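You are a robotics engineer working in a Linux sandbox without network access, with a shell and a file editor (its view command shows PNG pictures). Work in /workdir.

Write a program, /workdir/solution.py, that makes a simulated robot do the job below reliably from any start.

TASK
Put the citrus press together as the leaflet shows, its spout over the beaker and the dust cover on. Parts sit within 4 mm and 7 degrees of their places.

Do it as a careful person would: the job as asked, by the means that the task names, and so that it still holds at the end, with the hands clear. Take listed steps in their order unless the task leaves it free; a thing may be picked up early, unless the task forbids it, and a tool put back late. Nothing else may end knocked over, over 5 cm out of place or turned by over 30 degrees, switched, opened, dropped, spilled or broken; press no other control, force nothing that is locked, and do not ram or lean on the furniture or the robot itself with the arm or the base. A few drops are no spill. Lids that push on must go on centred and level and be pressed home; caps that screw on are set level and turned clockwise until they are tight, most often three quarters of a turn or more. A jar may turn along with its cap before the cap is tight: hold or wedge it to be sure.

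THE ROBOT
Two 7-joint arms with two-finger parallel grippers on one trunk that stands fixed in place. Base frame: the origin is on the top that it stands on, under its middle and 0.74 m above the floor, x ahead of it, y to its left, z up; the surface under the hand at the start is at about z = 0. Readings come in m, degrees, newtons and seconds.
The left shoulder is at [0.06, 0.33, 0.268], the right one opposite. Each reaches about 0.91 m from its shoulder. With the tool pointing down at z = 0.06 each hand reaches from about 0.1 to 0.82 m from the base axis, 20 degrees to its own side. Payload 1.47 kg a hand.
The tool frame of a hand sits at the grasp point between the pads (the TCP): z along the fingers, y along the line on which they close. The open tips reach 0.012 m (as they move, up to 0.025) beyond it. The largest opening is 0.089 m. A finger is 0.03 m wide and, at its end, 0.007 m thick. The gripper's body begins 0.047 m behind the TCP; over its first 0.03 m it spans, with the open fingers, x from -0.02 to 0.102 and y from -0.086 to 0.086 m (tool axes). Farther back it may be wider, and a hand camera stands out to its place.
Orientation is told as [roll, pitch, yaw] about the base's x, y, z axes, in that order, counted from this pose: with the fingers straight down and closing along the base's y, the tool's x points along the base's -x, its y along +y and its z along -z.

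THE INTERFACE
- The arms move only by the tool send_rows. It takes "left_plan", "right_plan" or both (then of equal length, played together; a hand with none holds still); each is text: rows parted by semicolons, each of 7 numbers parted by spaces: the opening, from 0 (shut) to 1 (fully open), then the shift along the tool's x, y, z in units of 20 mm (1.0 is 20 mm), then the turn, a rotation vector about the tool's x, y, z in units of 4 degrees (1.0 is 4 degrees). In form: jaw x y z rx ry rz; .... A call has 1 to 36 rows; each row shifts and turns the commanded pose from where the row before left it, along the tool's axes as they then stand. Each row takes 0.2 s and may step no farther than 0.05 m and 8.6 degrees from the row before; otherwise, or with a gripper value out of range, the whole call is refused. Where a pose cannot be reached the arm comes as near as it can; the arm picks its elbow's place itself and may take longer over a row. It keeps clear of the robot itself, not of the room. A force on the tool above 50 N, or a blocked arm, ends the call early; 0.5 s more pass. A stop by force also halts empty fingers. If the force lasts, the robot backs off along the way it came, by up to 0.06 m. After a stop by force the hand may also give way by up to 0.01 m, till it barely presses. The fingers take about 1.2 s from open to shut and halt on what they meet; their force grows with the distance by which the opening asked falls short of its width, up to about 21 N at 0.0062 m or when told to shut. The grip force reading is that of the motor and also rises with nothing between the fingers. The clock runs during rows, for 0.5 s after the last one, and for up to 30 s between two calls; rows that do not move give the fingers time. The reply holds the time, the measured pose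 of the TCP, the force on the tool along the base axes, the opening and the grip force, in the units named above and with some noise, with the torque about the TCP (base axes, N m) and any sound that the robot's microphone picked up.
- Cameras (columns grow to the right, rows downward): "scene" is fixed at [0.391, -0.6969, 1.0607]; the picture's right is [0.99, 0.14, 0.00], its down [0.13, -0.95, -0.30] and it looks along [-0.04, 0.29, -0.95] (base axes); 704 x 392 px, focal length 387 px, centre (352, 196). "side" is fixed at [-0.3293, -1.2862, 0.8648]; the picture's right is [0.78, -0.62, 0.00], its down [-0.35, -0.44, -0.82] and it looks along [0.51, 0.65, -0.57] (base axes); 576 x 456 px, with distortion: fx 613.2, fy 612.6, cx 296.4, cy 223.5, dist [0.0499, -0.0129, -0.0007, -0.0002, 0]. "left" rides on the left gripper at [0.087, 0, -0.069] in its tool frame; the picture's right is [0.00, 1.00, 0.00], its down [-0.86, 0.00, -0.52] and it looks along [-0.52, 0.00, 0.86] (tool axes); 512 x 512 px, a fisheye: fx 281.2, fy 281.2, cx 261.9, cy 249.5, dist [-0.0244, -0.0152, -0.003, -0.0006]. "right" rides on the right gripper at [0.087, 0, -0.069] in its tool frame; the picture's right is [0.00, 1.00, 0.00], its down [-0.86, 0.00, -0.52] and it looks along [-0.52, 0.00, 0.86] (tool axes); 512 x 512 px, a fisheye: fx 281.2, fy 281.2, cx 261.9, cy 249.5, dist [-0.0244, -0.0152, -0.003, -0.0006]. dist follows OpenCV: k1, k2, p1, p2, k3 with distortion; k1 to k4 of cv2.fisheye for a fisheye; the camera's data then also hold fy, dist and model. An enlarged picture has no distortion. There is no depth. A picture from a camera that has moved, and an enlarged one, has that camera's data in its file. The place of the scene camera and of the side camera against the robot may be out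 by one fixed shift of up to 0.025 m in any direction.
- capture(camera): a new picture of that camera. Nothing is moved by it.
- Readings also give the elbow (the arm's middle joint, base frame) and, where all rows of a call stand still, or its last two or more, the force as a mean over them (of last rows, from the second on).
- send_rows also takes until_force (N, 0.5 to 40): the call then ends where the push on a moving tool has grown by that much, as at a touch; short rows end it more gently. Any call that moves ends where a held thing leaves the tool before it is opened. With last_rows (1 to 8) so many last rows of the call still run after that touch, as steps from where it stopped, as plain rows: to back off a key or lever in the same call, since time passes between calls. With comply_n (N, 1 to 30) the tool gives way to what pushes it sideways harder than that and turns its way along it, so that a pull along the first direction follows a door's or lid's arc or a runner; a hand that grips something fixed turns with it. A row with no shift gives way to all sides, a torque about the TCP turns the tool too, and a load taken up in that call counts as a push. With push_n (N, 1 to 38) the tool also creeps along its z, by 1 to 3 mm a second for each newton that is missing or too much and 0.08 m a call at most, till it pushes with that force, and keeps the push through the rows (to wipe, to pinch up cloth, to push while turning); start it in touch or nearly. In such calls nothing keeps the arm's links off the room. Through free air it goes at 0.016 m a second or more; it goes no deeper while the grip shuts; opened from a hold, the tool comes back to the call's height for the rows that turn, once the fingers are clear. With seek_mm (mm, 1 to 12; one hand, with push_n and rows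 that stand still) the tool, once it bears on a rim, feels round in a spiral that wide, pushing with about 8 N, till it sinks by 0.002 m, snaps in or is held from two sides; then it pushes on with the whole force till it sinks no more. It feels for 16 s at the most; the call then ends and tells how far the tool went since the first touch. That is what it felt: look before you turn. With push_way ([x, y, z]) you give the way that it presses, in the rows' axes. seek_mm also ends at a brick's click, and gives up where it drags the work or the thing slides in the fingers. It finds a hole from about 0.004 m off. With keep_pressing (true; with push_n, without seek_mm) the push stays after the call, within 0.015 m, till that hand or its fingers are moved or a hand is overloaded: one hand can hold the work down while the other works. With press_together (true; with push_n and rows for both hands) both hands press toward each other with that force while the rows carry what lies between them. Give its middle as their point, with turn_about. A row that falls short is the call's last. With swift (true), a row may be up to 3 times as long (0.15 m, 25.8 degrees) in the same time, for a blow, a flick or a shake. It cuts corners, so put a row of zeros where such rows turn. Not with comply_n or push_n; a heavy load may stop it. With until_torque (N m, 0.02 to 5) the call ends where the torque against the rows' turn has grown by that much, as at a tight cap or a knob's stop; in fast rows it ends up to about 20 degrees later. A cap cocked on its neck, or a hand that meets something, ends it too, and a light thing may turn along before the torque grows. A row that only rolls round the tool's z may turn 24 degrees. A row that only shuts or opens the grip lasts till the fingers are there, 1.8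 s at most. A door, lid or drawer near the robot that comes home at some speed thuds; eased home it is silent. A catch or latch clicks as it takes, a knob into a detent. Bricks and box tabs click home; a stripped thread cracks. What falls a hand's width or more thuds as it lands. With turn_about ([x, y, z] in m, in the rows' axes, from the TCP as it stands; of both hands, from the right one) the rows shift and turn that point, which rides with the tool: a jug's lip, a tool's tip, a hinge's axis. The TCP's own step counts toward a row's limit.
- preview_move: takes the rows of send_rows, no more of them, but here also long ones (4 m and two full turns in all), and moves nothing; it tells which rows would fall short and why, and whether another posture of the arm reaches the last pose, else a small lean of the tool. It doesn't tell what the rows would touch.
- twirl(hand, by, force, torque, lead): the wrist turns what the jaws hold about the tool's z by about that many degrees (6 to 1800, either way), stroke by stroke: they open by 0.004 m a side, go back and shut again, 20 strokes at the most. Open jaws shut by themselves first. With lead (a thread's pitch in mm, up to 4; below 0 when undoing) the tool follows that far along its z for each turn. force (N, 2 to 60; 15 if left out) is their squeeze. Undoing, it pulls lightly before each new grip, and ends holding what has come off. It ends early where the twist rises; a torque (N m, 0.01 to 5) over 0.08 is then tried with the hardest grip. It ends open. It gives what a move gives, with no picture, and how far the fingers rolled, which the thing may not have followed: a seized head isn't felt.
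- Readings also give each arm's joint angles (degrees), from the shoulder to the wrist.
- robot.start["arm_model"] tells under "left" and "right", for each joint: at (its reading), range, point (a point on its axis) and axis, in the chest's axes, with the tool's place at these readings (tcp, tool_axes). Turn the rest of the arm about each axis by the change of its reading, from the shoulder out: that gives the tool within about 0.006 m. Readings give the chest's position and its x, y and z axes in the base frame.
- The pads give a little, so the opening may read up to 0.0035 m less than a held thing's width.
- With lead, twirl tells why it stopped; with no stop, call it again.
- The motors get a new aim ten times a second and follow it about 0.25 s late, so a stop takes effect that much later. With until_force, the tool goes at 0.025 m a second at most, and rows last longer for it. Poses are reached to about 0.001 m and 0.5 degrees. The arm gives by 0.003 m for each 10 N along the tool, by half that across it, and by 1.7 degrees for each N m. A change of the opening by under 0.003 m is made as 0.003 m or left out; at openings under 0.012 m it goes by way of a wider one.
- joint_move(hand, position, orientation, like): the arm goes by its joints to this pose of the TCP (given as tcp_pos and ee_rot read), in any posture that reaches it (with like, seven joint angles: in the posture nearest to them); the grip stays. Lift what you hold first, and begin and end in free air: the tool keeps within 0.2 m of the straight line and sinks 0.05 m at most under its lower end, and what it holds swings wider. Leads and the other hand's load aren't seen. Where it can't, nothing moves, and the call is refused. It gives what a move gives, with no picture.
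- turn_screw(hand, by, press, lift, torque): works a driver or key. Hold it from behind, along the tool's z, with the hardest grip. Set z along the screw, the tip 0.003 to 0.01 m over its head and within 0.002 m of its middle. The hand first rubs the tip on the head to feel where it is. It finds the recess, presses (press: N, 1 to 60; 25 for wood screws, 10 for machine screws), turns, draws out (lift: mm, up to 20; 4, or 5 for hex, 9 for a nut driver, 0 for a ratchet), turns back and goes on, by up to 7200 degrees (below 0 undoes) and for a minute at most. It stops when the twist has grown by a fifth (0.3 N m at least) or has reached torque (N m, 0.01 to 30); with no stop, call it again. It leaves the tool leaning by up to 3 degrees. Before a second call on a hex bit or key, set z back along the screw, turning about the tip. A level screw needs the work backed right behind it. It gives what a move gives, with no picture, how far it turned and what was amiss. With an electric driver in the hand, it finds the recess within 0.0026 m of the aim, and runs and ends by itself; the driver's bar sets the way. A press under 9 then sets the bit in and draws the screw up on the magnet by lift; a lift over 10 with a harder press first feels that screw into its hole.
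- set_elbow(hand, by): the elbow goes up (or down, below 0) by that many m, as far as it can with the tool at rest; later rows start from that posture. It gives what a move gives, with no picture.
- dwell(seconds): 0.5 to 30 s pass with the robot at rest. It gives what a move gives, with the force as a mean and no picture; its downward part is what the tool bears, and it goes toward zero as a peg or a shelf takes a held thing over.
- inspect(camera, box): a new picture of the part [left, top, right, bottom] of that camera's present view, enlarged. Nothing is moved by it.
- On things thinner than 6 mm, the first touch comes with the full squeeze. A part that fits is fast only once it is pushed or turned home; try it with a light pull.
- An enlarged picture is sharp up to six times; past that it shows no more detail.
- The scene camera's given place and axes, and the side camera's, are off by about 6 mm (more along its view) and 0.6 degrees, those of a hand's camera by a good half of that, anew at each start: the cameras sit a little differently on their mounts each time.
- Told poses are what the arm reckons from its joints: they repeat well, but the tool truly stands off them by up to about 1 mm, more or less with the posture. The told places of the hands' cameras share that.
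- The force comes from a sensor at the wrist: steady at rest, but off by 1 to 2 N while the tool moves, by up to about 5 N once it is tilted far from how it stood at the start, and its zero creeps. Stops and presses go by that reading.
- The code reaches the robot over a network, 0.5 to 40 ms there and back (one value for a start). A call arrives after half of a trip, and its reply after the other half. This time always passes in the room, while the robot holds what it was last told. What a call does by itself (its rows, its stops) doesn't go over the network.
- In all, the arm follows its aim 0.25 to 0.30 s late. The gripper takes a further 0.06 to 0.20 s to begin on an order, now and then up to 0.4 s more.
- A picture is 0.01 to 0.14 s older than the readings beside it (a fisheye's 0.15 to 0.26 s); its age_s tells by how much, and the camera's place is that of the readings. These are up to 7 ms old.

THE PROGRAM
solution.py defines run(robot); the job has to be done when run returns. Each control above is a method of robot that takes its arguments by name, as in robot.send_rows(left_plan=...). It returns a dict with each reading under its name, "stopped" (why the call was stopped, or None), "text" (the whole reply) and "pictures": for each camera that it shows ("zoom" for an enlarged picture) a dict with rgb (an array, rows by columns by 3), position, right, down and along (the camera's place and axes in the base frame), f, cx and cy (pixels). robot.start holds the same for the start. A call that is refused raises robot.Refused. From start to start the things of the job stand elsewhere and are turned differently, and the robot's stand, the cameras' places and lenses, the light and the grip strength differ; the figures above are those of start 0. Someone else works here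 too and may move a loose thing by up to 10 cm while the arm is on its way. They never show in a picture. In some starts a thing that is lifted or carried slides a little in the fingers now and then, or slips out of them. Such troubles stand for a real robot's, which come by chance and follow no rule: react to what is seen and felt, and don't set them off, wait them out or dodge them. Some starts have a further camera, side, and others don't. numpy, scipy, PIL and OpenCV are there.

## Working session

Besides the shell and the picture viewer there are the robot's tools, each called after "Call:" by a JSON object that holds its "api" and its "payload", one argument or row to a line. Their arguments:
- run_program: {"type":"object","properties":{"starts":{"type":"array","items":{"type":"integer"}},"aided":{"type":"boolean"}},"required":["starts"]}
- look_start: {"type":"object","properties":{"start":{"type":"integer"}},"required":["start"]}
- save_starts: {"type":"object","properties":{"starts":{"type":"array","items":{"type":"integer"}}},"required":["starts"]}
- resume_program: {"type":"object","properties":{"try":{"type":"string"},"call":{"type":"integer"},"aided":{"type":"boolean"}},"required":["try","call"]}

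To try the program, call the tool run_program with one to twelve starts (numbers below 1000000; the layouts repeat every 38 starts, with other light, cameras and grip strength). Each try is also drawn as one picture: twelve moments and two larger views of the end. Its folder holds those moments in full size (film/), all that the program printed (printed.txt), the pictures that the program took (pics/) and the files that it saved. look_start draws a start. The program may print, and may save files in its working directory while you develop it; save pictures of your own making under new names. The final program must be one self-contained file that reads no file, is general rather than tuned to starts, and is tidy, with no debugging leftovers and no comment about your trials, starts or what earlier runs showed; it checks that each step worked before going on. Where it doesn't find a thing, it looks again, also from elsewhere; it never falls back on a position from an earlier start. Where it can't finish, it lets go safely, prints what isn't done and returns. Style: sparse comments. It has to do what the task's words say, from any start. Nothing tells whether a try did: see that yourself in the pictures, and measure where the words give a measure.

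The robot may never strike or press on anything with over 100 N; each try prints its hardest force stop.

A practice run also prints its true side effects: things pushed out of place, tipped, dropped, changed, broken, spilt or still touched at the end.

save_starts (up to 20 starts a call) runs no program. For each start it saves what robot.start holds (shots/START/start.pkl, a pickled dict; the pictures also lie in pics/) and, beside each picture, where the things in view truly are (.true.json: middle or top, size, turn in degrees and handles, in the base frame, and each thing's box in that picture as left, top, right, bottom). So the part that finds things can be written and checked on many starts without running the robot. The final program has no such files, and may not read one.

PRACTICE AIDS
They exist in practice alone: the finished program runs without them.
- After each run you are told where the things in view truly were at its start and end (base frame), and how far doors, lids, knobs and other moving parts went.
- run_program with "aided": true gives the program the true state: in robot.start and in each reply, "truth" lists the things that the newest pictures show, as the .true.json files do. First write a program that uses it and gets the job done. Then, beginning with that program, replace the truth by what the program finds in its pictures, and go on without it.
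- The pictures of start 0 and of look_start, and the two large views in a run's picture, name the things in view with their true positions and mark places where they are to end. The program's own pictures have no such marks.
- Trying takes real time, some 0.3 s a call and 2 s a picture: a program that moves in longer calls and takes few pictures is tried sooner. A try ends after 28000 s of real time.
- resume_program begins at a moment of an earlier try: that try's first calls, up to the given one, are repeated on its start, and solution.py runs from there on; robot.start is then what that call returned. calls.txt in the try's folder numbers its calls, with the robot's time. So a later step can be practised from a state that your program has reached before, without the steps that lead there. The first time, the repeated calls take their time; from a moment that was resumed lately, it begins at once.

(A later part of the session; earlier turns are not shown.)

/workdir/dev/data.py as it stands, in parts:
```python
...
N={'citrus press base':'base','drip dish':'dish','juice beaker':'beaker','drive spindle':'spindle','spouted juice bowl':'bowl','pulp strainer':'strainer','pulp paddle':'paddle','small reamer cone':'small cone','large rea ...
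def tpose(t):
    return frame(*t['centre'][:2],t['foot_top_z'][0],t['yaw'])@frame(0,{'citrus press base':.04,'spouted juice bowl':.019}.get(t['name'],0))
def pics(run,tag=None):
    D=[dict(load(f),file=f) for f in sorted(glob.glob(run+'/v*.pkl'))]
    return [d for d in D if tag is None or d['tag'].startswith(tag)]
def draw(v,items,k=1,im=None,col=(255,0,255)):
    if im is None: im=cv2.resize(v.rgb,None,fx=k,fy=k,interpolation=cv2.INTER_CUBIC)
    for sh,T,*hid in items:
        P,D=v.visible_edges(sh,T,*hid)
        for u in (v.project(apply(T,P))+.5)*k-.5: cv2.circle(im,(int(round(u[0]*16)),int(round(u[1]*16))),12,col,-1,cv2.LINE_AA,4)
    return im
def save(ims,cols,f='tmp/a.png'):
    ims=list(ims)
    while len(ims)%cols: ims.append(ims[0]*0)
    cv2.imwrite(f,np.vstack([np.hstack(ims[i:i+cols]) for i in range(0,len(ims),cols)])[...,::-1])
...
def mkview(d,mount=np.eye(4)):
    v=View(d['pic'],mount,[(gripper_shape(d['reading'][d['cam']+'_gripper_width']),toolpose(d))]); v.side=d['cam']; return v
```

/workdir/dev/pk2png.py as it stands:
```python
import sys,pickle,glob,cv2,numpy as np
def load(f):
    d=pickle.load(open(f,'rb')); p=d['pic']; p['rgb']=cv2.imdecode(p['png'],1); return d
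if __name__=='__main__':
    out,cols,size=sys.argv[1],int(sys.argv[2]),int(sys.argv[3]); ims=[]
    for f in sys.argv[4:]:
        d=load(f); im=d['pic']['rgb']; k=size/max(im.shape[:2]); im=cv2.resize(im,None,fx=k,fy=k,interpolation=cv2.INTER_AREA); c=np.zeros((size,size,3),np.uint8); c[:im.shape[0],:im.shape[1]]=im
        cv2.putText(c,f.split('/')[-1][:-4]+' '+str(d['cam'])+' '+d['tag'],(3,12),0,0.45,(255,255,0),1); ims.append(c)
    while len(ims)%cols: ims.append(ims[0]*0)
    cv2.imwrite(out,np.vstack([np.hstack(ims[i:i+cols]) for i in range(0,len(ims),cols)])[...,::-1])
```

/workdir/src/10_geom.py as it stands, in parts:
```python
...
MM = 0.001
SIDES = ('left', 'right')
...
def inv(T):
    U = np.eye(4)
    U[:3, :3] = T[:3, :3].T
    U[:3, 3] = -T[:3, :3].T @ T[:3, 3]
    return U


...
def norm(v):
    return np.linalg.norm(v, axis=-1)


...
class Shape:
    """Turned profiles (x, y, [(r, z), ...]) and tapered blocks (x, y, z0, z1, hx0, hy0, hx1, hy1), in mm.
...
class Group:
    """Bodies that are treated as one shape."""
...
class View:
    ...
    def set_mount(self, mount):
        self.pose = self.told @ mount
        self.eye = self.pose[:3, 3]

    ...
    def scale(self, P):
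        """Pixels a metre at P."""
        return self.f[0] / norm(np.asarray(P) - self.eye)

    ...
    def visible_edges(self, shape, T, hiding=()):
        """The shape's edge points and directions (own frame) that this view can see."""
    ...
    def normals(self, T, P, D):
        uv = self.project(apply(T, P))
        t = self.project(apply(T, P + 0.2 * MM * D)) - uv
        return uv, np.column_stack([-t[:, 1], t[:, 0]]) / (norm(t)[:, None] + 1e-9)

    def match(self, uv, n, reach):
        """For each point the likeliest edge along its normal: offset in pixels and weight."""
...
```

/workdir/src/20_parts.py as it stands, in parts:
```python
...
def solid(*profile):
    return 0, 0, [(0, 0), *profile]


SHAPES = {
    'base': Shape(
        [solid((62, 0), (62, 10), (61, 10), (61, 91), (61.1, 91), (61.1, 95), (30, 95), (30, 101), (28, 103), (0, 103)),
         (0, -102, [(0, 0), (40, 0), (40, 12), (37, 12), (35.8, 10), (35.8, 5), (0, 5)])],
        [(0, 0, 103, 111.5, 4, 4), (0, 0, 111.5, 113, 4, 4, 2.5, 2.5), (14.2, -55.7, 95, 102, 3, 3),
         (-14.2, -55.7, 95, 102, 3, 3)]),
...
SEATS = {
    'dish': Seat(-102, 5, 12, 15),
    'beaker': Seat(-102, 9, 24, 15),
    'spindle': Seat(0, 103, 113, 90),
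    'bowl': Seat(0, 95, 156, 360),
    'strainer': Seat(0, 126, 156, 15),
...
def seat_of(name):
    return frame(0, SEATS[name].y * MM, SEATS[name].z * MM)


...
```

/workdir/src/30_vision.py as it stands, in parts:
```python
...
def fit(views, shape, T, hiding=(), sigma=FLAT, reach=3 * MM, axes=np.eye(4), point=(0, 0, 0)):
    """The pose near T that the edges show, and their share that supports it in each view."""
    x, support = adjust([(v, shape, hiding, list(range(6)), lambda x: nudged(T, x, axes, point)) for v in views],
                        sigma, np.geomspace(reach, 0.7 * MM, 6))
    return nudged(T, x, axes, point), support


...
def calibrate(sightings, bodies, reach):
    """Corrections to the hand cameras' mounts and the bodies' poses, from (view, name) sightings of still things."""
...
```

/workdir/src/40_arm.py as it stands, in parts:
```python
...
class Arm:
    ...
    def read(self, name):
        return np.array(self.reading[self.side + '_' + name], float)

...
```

View /workdir/runs/012_start4/film.png

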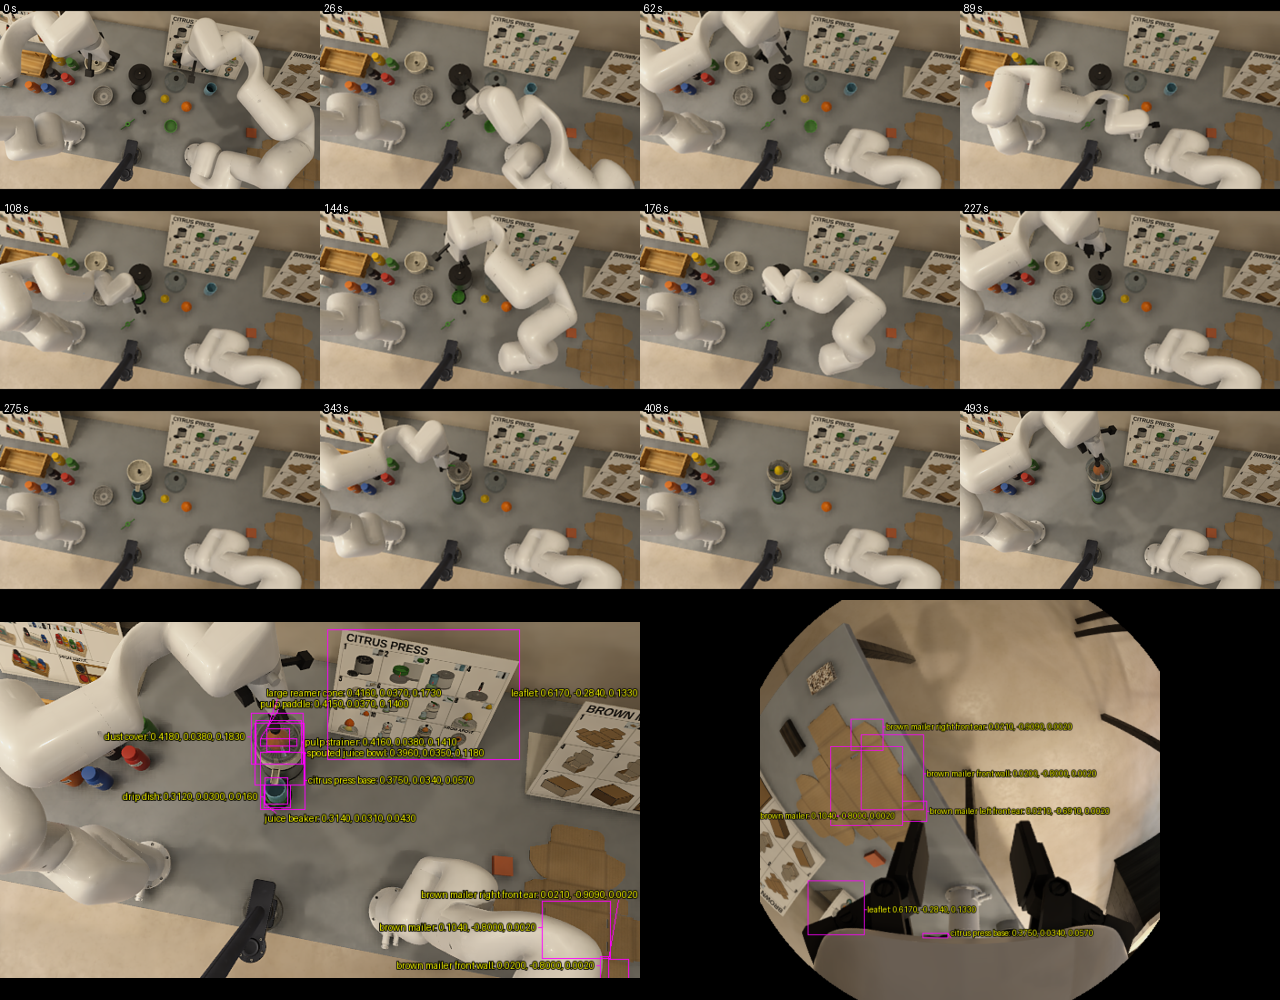

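View /workdir/tmp/a.png

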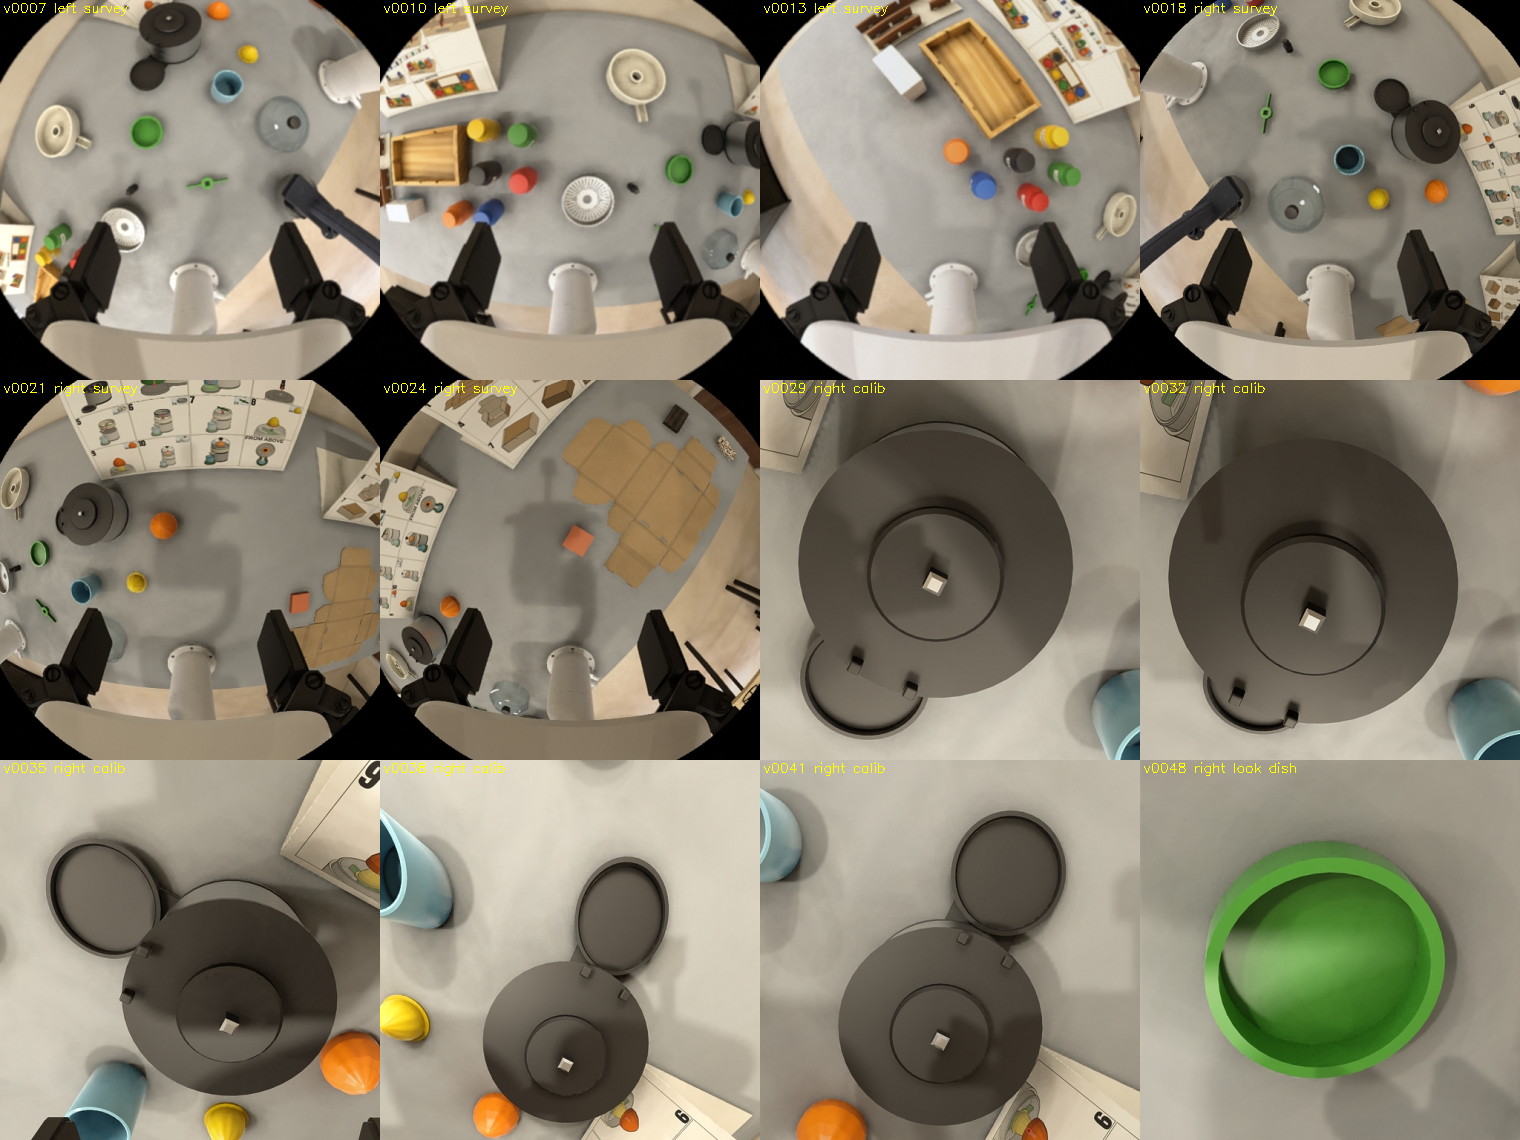

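```bash
cd /workdir; cat > dev/t_cal.py <<'E'
exec(open('dev/data.py').read())
def show(T): return '(%.1f %.1f %.1f|%.2f %.2f %.2f)'%(*(T[:3,3]/MM),*Rotation.from_matrix(T[:3,:3]).as_rotvec(degrees=True))
run=sys.argv[1]
for side in SIDES:
    D=[d for d in pics(run,'calib') if d['cam']==side][:5]
    if not D: continue
    tr={N[n]:tpose(t) for n,t in D[-1]['truth'].items() if n in N}; B=tr['base']
    G=Group([(SHAPES['base'],np.eye(4))]+[(SHAPES[n],inv(B)@tr[n]) for n in SEATS if norm((inv(B)@tr[n])[:3,3]-seat_of(n)[:3,3])<0.01])
    V=[mkview(d) for d in D]; M=np.eye(4)
    for it in range(3):
        m,p,s=calibrate([(v,'base') for v in V],{'base':(G,B)},(9,5,3)[it]*MM); M=M@m[side]; B=p['base']
        for v in V: v.set_mount(M)
        print(side,s,show(M),show(inv(tr['base'])@B))
    for v,d in zip(V,D):
        T,s=fit([v],G,B,(),np.array([5*MM]*3+[0.02]*3),4*MM); print('    ',d['file'][-8:],s,show(inv(B)@T),d['reading'][side+'_joint angles'],d['pic'].get('age_s'))
    if side==sys.argv[2]: save([cv2.resize(draw(v,[(G,B)]),(512,512)) for v in V],3)
E
python dev/t_cal.py runs/012_start6 right; python dev/t_cal.py runs/012_start4 x; python dev/t_cal.py runs/012_start6 right >/dev/null
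```

```text
left [0.713 0.644 0.699 0.664 0.732] (-1.6 0.2 5.6|-0.09 0.34 -0.16) (0.6 0.4 0.0|0.00 0.00 0.16)
left [0.713 0.642 0.699 0.664 0.732] (-1.6 0.2 5.6|-0.09 0.35 -0.18) (0.6 0.4 0.0|0.00 0.00 0.19)
left [0.714 0.643 0.699 0.666 0.734] (-1.6 0.2 5.6|-0.09 0.35 -0.18) (0.6 0.4 0.0|0.00 0.00 0.19)
     0128.pkl [0.712] (0.2 -0.0 0.0|-0.03 -0.09 -0.10) [38.6, 25.9, 11.6, 65.6, 4.8, 89.1, -91.5] 0.191
     0131.pkl [0.655] (0.1 -0.3 0.0|-0.14 0.00 -0.00) [38.8, 24.8, 11.2, 83.2, -4.8, 72.7, -90.0] 0.193
     0134.pkl [0.699] (-0.3 -0.2 0.1|-0.06 0.09 0.03) [47.8, 23.6, 3.3, 83.0, -1.2, 73.3, 0.6] 0.168
     0137.pkl [0.665] (-0.1 -0.1 -0.1|-0.07 0.05 0.03) [54.7, 24.2, -1.7, 83.5, 0.5, 72.3, 92.5] 0.177
     0140.pkl [0.734] (-0.2 0.2 -0.4|0.01 0.15 0.12) [55.7, 25.9, -2.1, 65.2, -8.7, 89.6, 93.4] 0.179
right [0.68  0.673 0.563 0.61  0.606] (7.0 -3.6 3.9|0.18 0.16 -2.06) (-0.5 -0.8 0.0|0.00 0.00 1.37)
right [0.846 0.839 0.769 0.74  0.79 ] (5.1 -3.1 4.3|0.29 0.44 -0.47) (-0.5 -0.9 0.0|0.00 0.00 0.57)
right [0.846 0.839 0.77  0.742 0.793] (5.2 -3.1 4.3|0.28 0.39 -0.32) (-0.5 -0.8 0.0|0.00 0.00 0.42)
     0029.pkl [0.85] (0.0 0.0 0.1|-0.02 0.02 0.04) [28.9, -9.5, 4.2, 116.7, -9.8, 73.9, 97.6] 0.173
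     0032.pkl [0.844] (-0.0 -0.1 -0.1|-0.05 -0.00 0.05) [28.9, -5.9, 3.2, 129.4, 0.4, 56.2, 93.8] 0.196
     0035.pkl [0.771] (0.2 -0.1 -0.3|-0.09 -0.09 -0.09) [30.4, -6.4, -2.2, 128.4, -0.3, 58.1, 0.4] 0.191
     0038.pkl [0.744] (-0.0 -0.1 -0.0|-0.04 -0.01 -0.01) [31.9, -5.6, -7.6, 129.1, -0.8, 56.6, -93.4] 0.187
     0041.pkl [0.796] (0.2 0.0 -0.3|-0.11 -0.13 -0.13) [32.2, -9.8, -8.6, 117.0, 9.0, 73.5, -97.2] 0.176
left [0.779 0.373 0.764 0.724 0.797] (-0.7 1.7 9.9|-0.27 -0.31 0.06) (-0.8 0.2 0.0|0.00 0.00 -0.66)
left [0.775 0.726 0.762 0.724 0.802] (-1.0 1.7 10.4|-0.30 -0.22 -0.13) (-0.8 -0.1 0.0|0.00 0.00 -0.43)
left [0.775 0.727 0.762 0.725 0.802] (-1.0 1.7 10.4|-0.30 -0.21 -0.15) (-0.8 -0.1 0.0|0.00 0.00 -0.40)
     0031.pkl [0.777] (-0.4 0.5 -0.1|0.09 0.17 0.11) [29.8, -2.9, 4.5, 109.8, 10.5, 74.4, -98.3] 0.201
     0034.pkl [0.723] (0.0 -0.2 0.4|0.08 0.06 -0.02) [29.7, 0.9, 5.9, 122.0, -0.2, 57.0, -93.6] 0.214
     0037.pkl [0.765] (-0.0 0.1 0.2|0.06 0.12 0.09) [31.0, -0.2, 8.4, 121.4, -0.2, 58.7, 0.3] 0.234
     0040.pkl [0.724] (-0.1 -0.1 -0.1|0.08 0.06 0.06) [32.2, 0.8, 10.8, 121.9, -0.1, 57.3, 93.7] 0.23
     0043.pkl [0.806] (-0.4 0.4 0.0|0.09 0.18 0.18) [31.9, -2.9, 11.9, 109.6, -9.6, 74.4, 97.2] 0.21
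right [0.724 0.702 0.722 0.662 0.645] (-3.9 0.3 -1.8|-0.04 0.21 -0.51) (0.1 0.0 0.0|0.00 0.00 -0.12)
right [0.723 0.704 0.726 0.663 0.657] (-3.9 0.3 -1.8|-0.04 0.22 -0.59) (0.1 0.0 0.0|0.00 0.00 -0.04)
right [0.723 0.705 0.725 0.664 0.651] (-4.0 0.3 -1.8|-0.04 0.23 -0.61) (0.1 0.0 0.0|0.00 0.00 -0.03)
     0078.pkl [0.723] (-0.5 0.1 0.3|0.15 0.19 0.10) [37.5, 6.5, 13.8, 98.9, -11.9, 75.8, 98.5] 0.229
     0081.pkl [0.705] (-0.3 0.4 0.3|0.20 0.32 0.16) [36.0, 10.1, 14.2, 110.9, -3.0, 59.5, 95.7] 0.208
     0084.pkl [0.726] (-0.1 0.3 -0.0|0.09 0.06 0.03) [27.4, 9.6, 19.8, 110.2, -3.8, 60.9, 3.0] 0.229
     0087.pkl [0.677] (-0.2 0.1 0.2|0.22 0.22 0.12) [18.4, 10.7, 25.8, 111.0, -5.2, 59.5, -89.7] 0.226
     0090.pkl [0.687] (-0.6 0.5 -0.1|0.30 0.36 0.25) [16.5, 7.1, 26.8, 98.9, 7.1, 75.2, -94.8] 0.206
```

View /workdir/tmp/a.png

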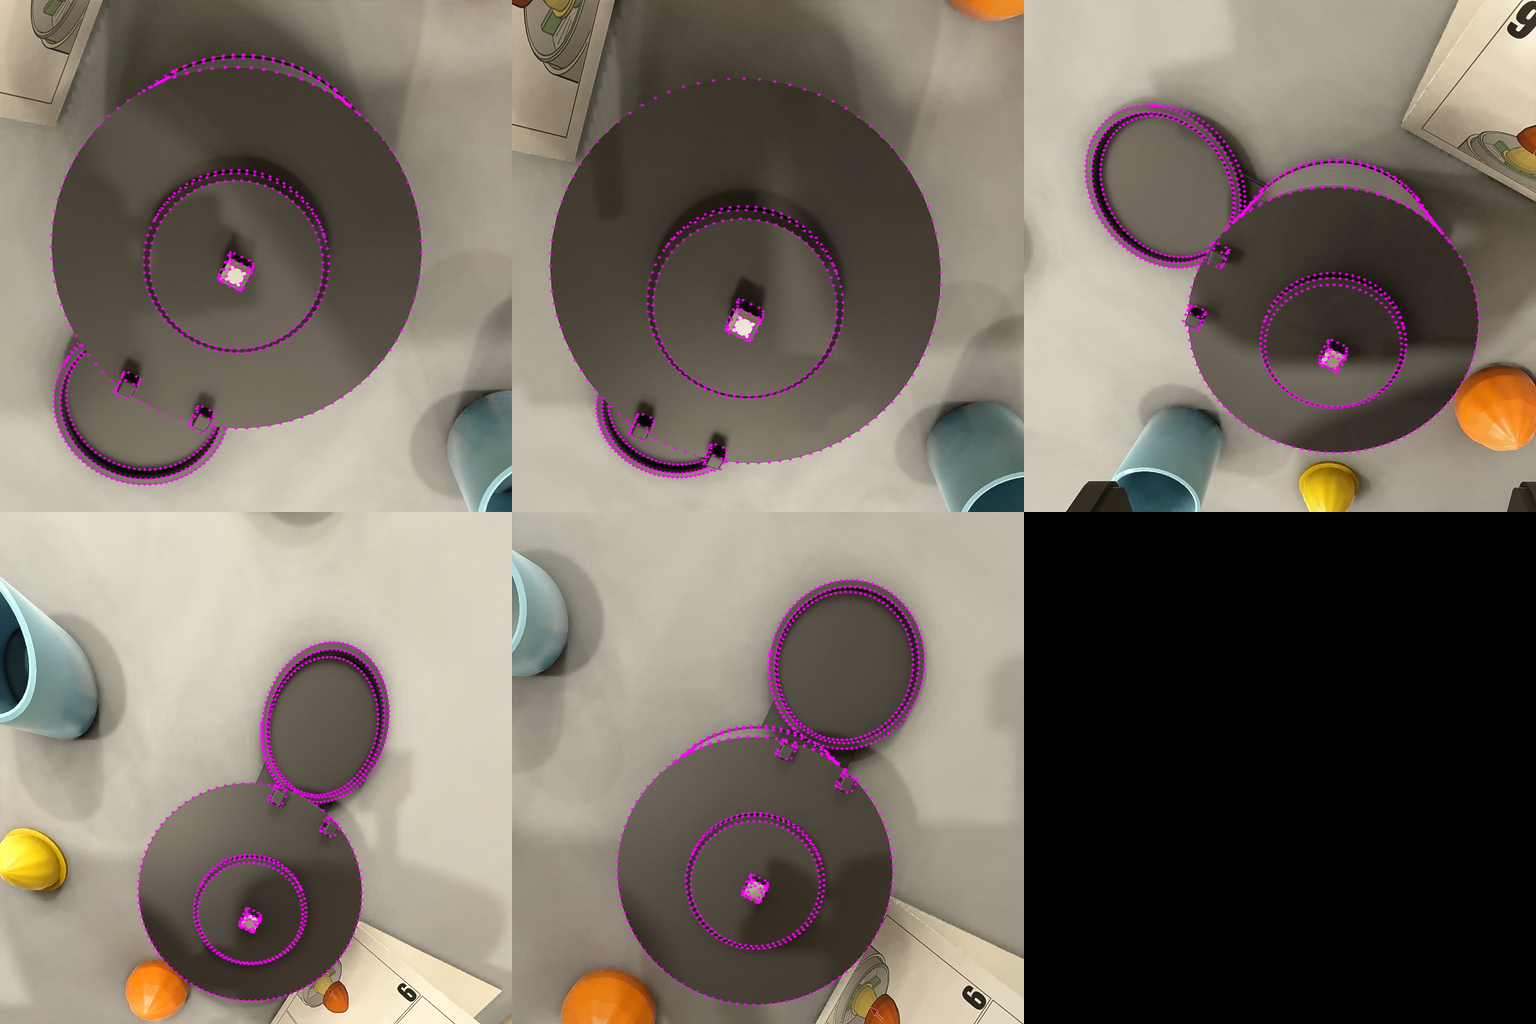

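```bash
cd /workdir; tail -1 runs/012_start6/log.txt; tail -8 runs/012_start6/calls.txt | paste - - - -; ls runs/012_start6/film; python dev/pk2png.py tmp/a.png 4 380 $(python - <<'E'
import glob,pickle
print(*[f for f in sorted(glob.glob('runs/012_start4/v*.pkl')) if pickle.load(open(f,'rb'))['tag']=='press'][2:])
E
)
```

```text
   [172] preview right hand would fall short: row 12, 13, 15 (row 12: the arm would meet the other arm; short by 0.027 m and 0.0 degrees; no clear posture reaches the last pose from here; it does with the tool turned by [4.0, 15.0, 0.0] degrees about the base axes)
165 251.3 s inspect	166 251.8 s preview_move	167 255.2 s send_rows	168 259.7 s joint_move
169 260.7 s send_rows	170 265.4 s joint_move	171 266.3 s send_rows	172 266.3 s preview_move
00_0s.png
01_18s.png
02_32s.png
03_72s.png
04_91s.png
05_107s.png
06_118s.png
07_140s.png
08_166s.png
09_201s.png
10_224s.png
11_266s.png
```

View /workdir/runs/012_start6/film/11_266s.png

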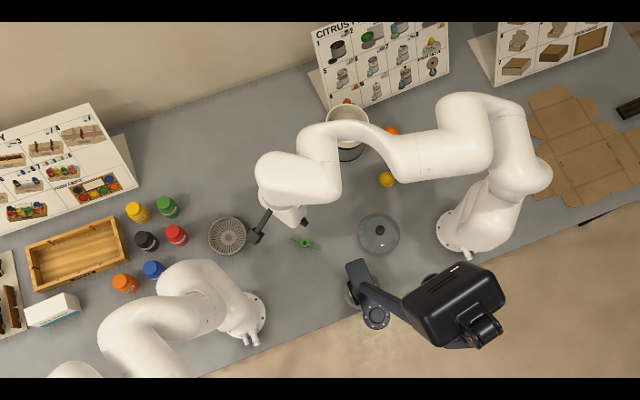

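View /workdir/tmp/a.png

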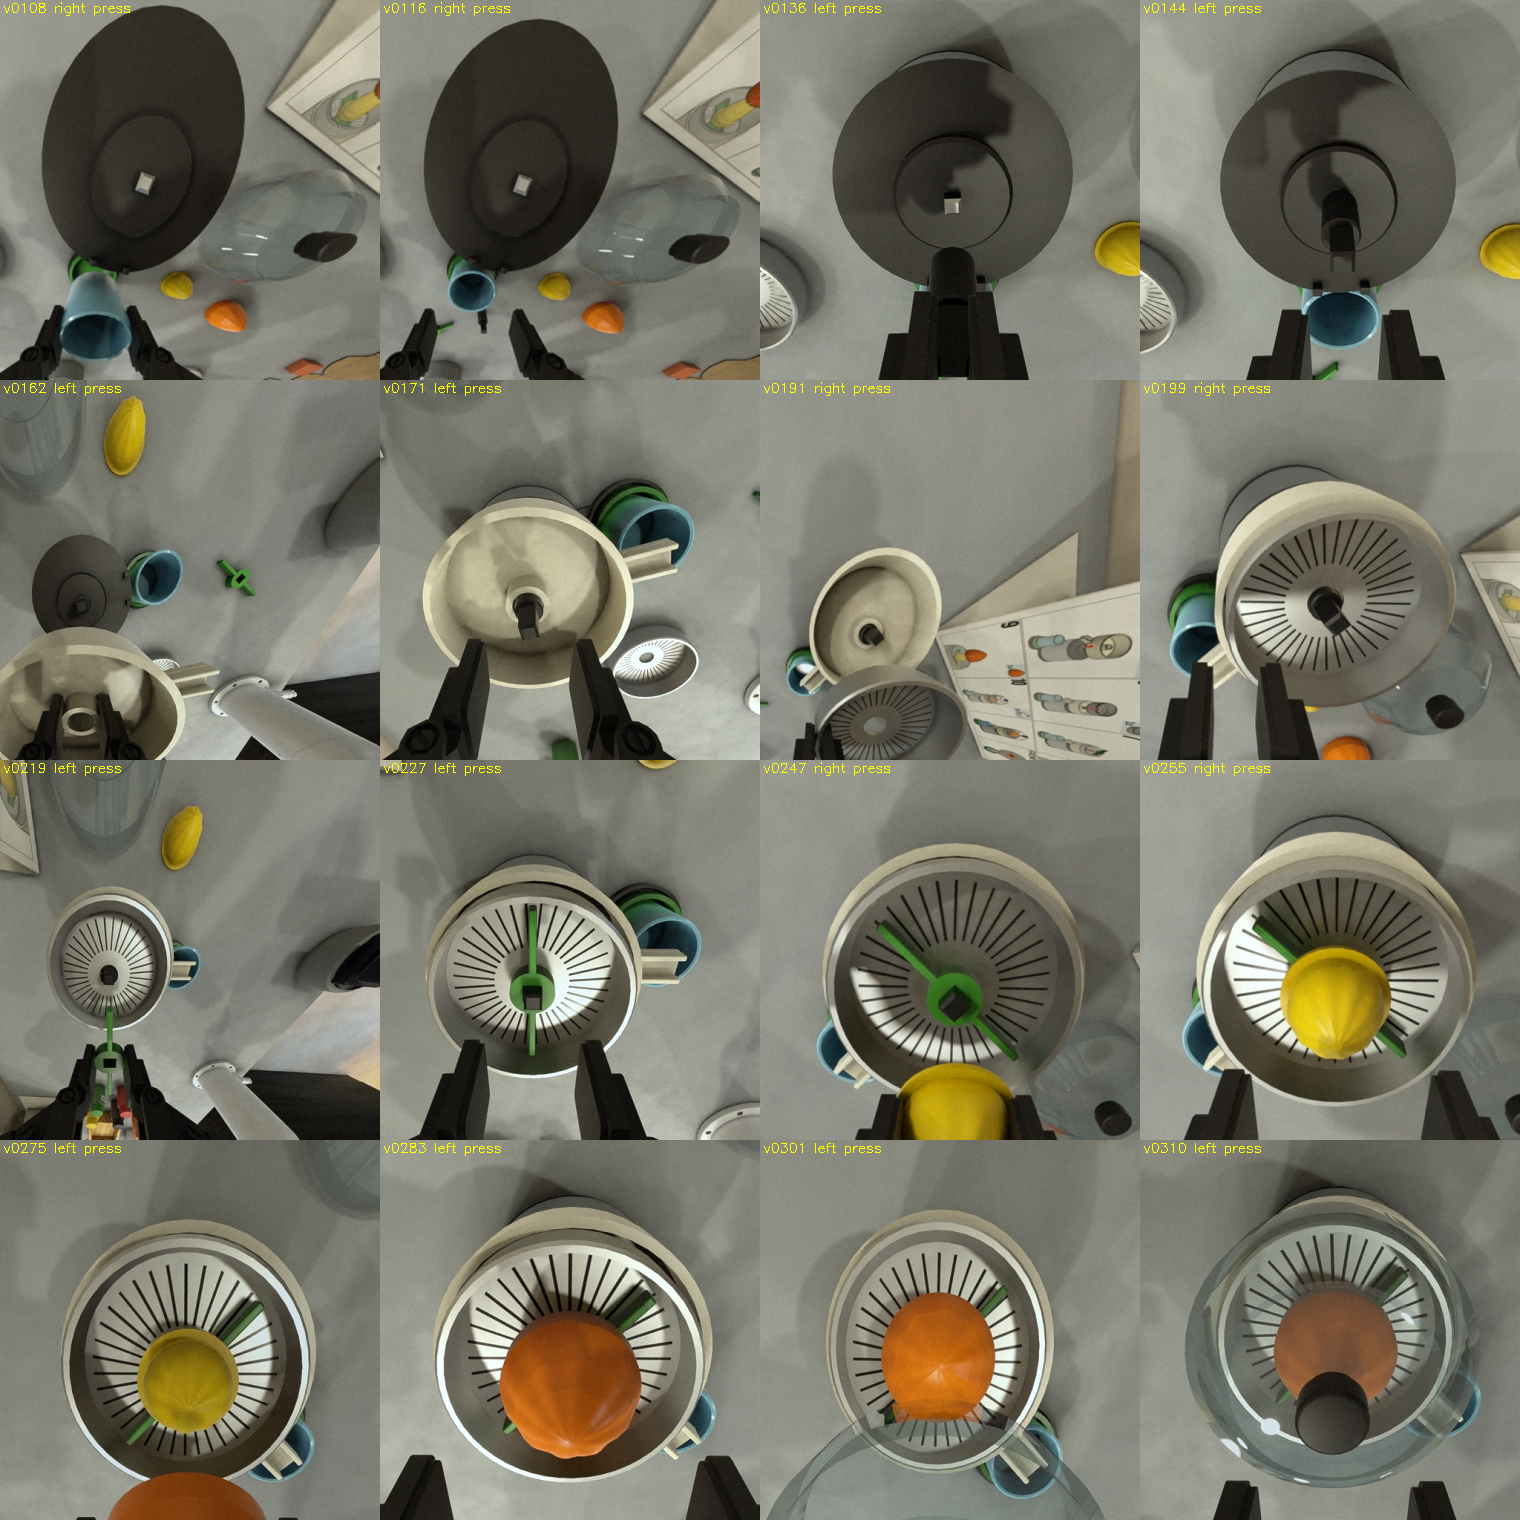

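```bash
cd /workdir; cat > dev/t_tray.py <<'E'
exec(open('dev/data.py').read())
def base(p):
    ty,ro,ri,rc,zt,zc,zf,lx,ly=p
    return Shape([solid((62, 0), (62, 10), (61, 10), (61, 91), (61.1, 91), (61.1, 95), (30, 95), (30, 101), (28, 103), (0, 103)),
         (0, ty, [(0, 0), (ro, 0), (ro, zt), (rc, zt), (ri, zc), (ri, zf), (0, zf)])],
        [(0, 0, 103, 111.5, 4, 4), (0, 0, 111.5, 113, 4, 4, 2.5, 2.5), (lx, ly, 95, 102, 3, 3),(-lx, ly, 95, 102, 3, 3)])
sets=[]
for run,side in (('012_start6','right'),('012_start4','left'),('007_start0','left'),('007_start0','right'),('007_start5','left'),('007_start5','right')):
    D=[d for d in pics('runs/'+run,'calib') if d['cam']==side][:5]
    B=tpose(D[-1]['truth']['citrus press base']); V=[mkview(d) for d in D]; M=np.eye(4)
    for it in range(3):
        m,p,s=calibrate([(v,'base') for v in V],{'base':(SHAPES['base'],B)},(9,5,3)[it]*MM); M=M@m[side]; B=p['base']
        for v in V: v.set_mount(M)
    print(run,side,s); 
    if s.min()>0.55: sets.append((V,B))
p=np.array([-102,40,35.8,37,12,10,5,14.2,-55.7])
def score(p):
    S=base(p); t=0;n=0
    for V,B in sets:
        for v in V:
            P,D=v.visible_edges(S,B); k=P[:,1]<-0.05; P,D=P[k],D[k]; uv,nn=v.normals(B,P,D); sc=v.scale(B[:3,3]); o,w=v.match(uv,nn,max(1*MM*sc,1.6)); t+=(w*np.exp(-(o/sc/0.3/MM)**2)).sum(); n+=len(P)
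    return t/n
best=score(p); print(best)
for st in (0.6,0.3,0.15):
    for rep in range(2):
        for i in range(len(p)):
            for sg in (1,-1):
                q=p.copy(); q[i]+=sg*st; s=score(q)
                if s>best: best,p=s,q; break
    print(st,best,p)
E
time python dev/t_tray.py
```

```text
012_start6 right [0.846 0.839 0.77  0.742 0.793]
012_start4 left [0.775 0.727 0.762 0.725 0.802]
007_start0 left [0.813 0.765 0.807 0.802 0.829]
007_start0 right [0.762 0.813 0.802 0.702 0.784]
007_start5 left [0.766 0.82  0.798 0.709 0.756]
007_start5 right [0.741 0.797 0.767 0.74  0.807]
0.387103978569198
0.6 0.4051879297739082 [-102.    40.    35.8   37.    12.    10.     5.6   14.2  -55.1]
0.3 0.40912988331117445 [-102.    40.    35.8   37.    12.    10.     5.6   14.2  -55.4]
0.15 0.4093451749282009 [-102.     40.     35.8    37.     12.     10.      5.6    14.05  -55.4 ]
real	0m32.759s
user	0m40.080s
sys	0m0.347s
```

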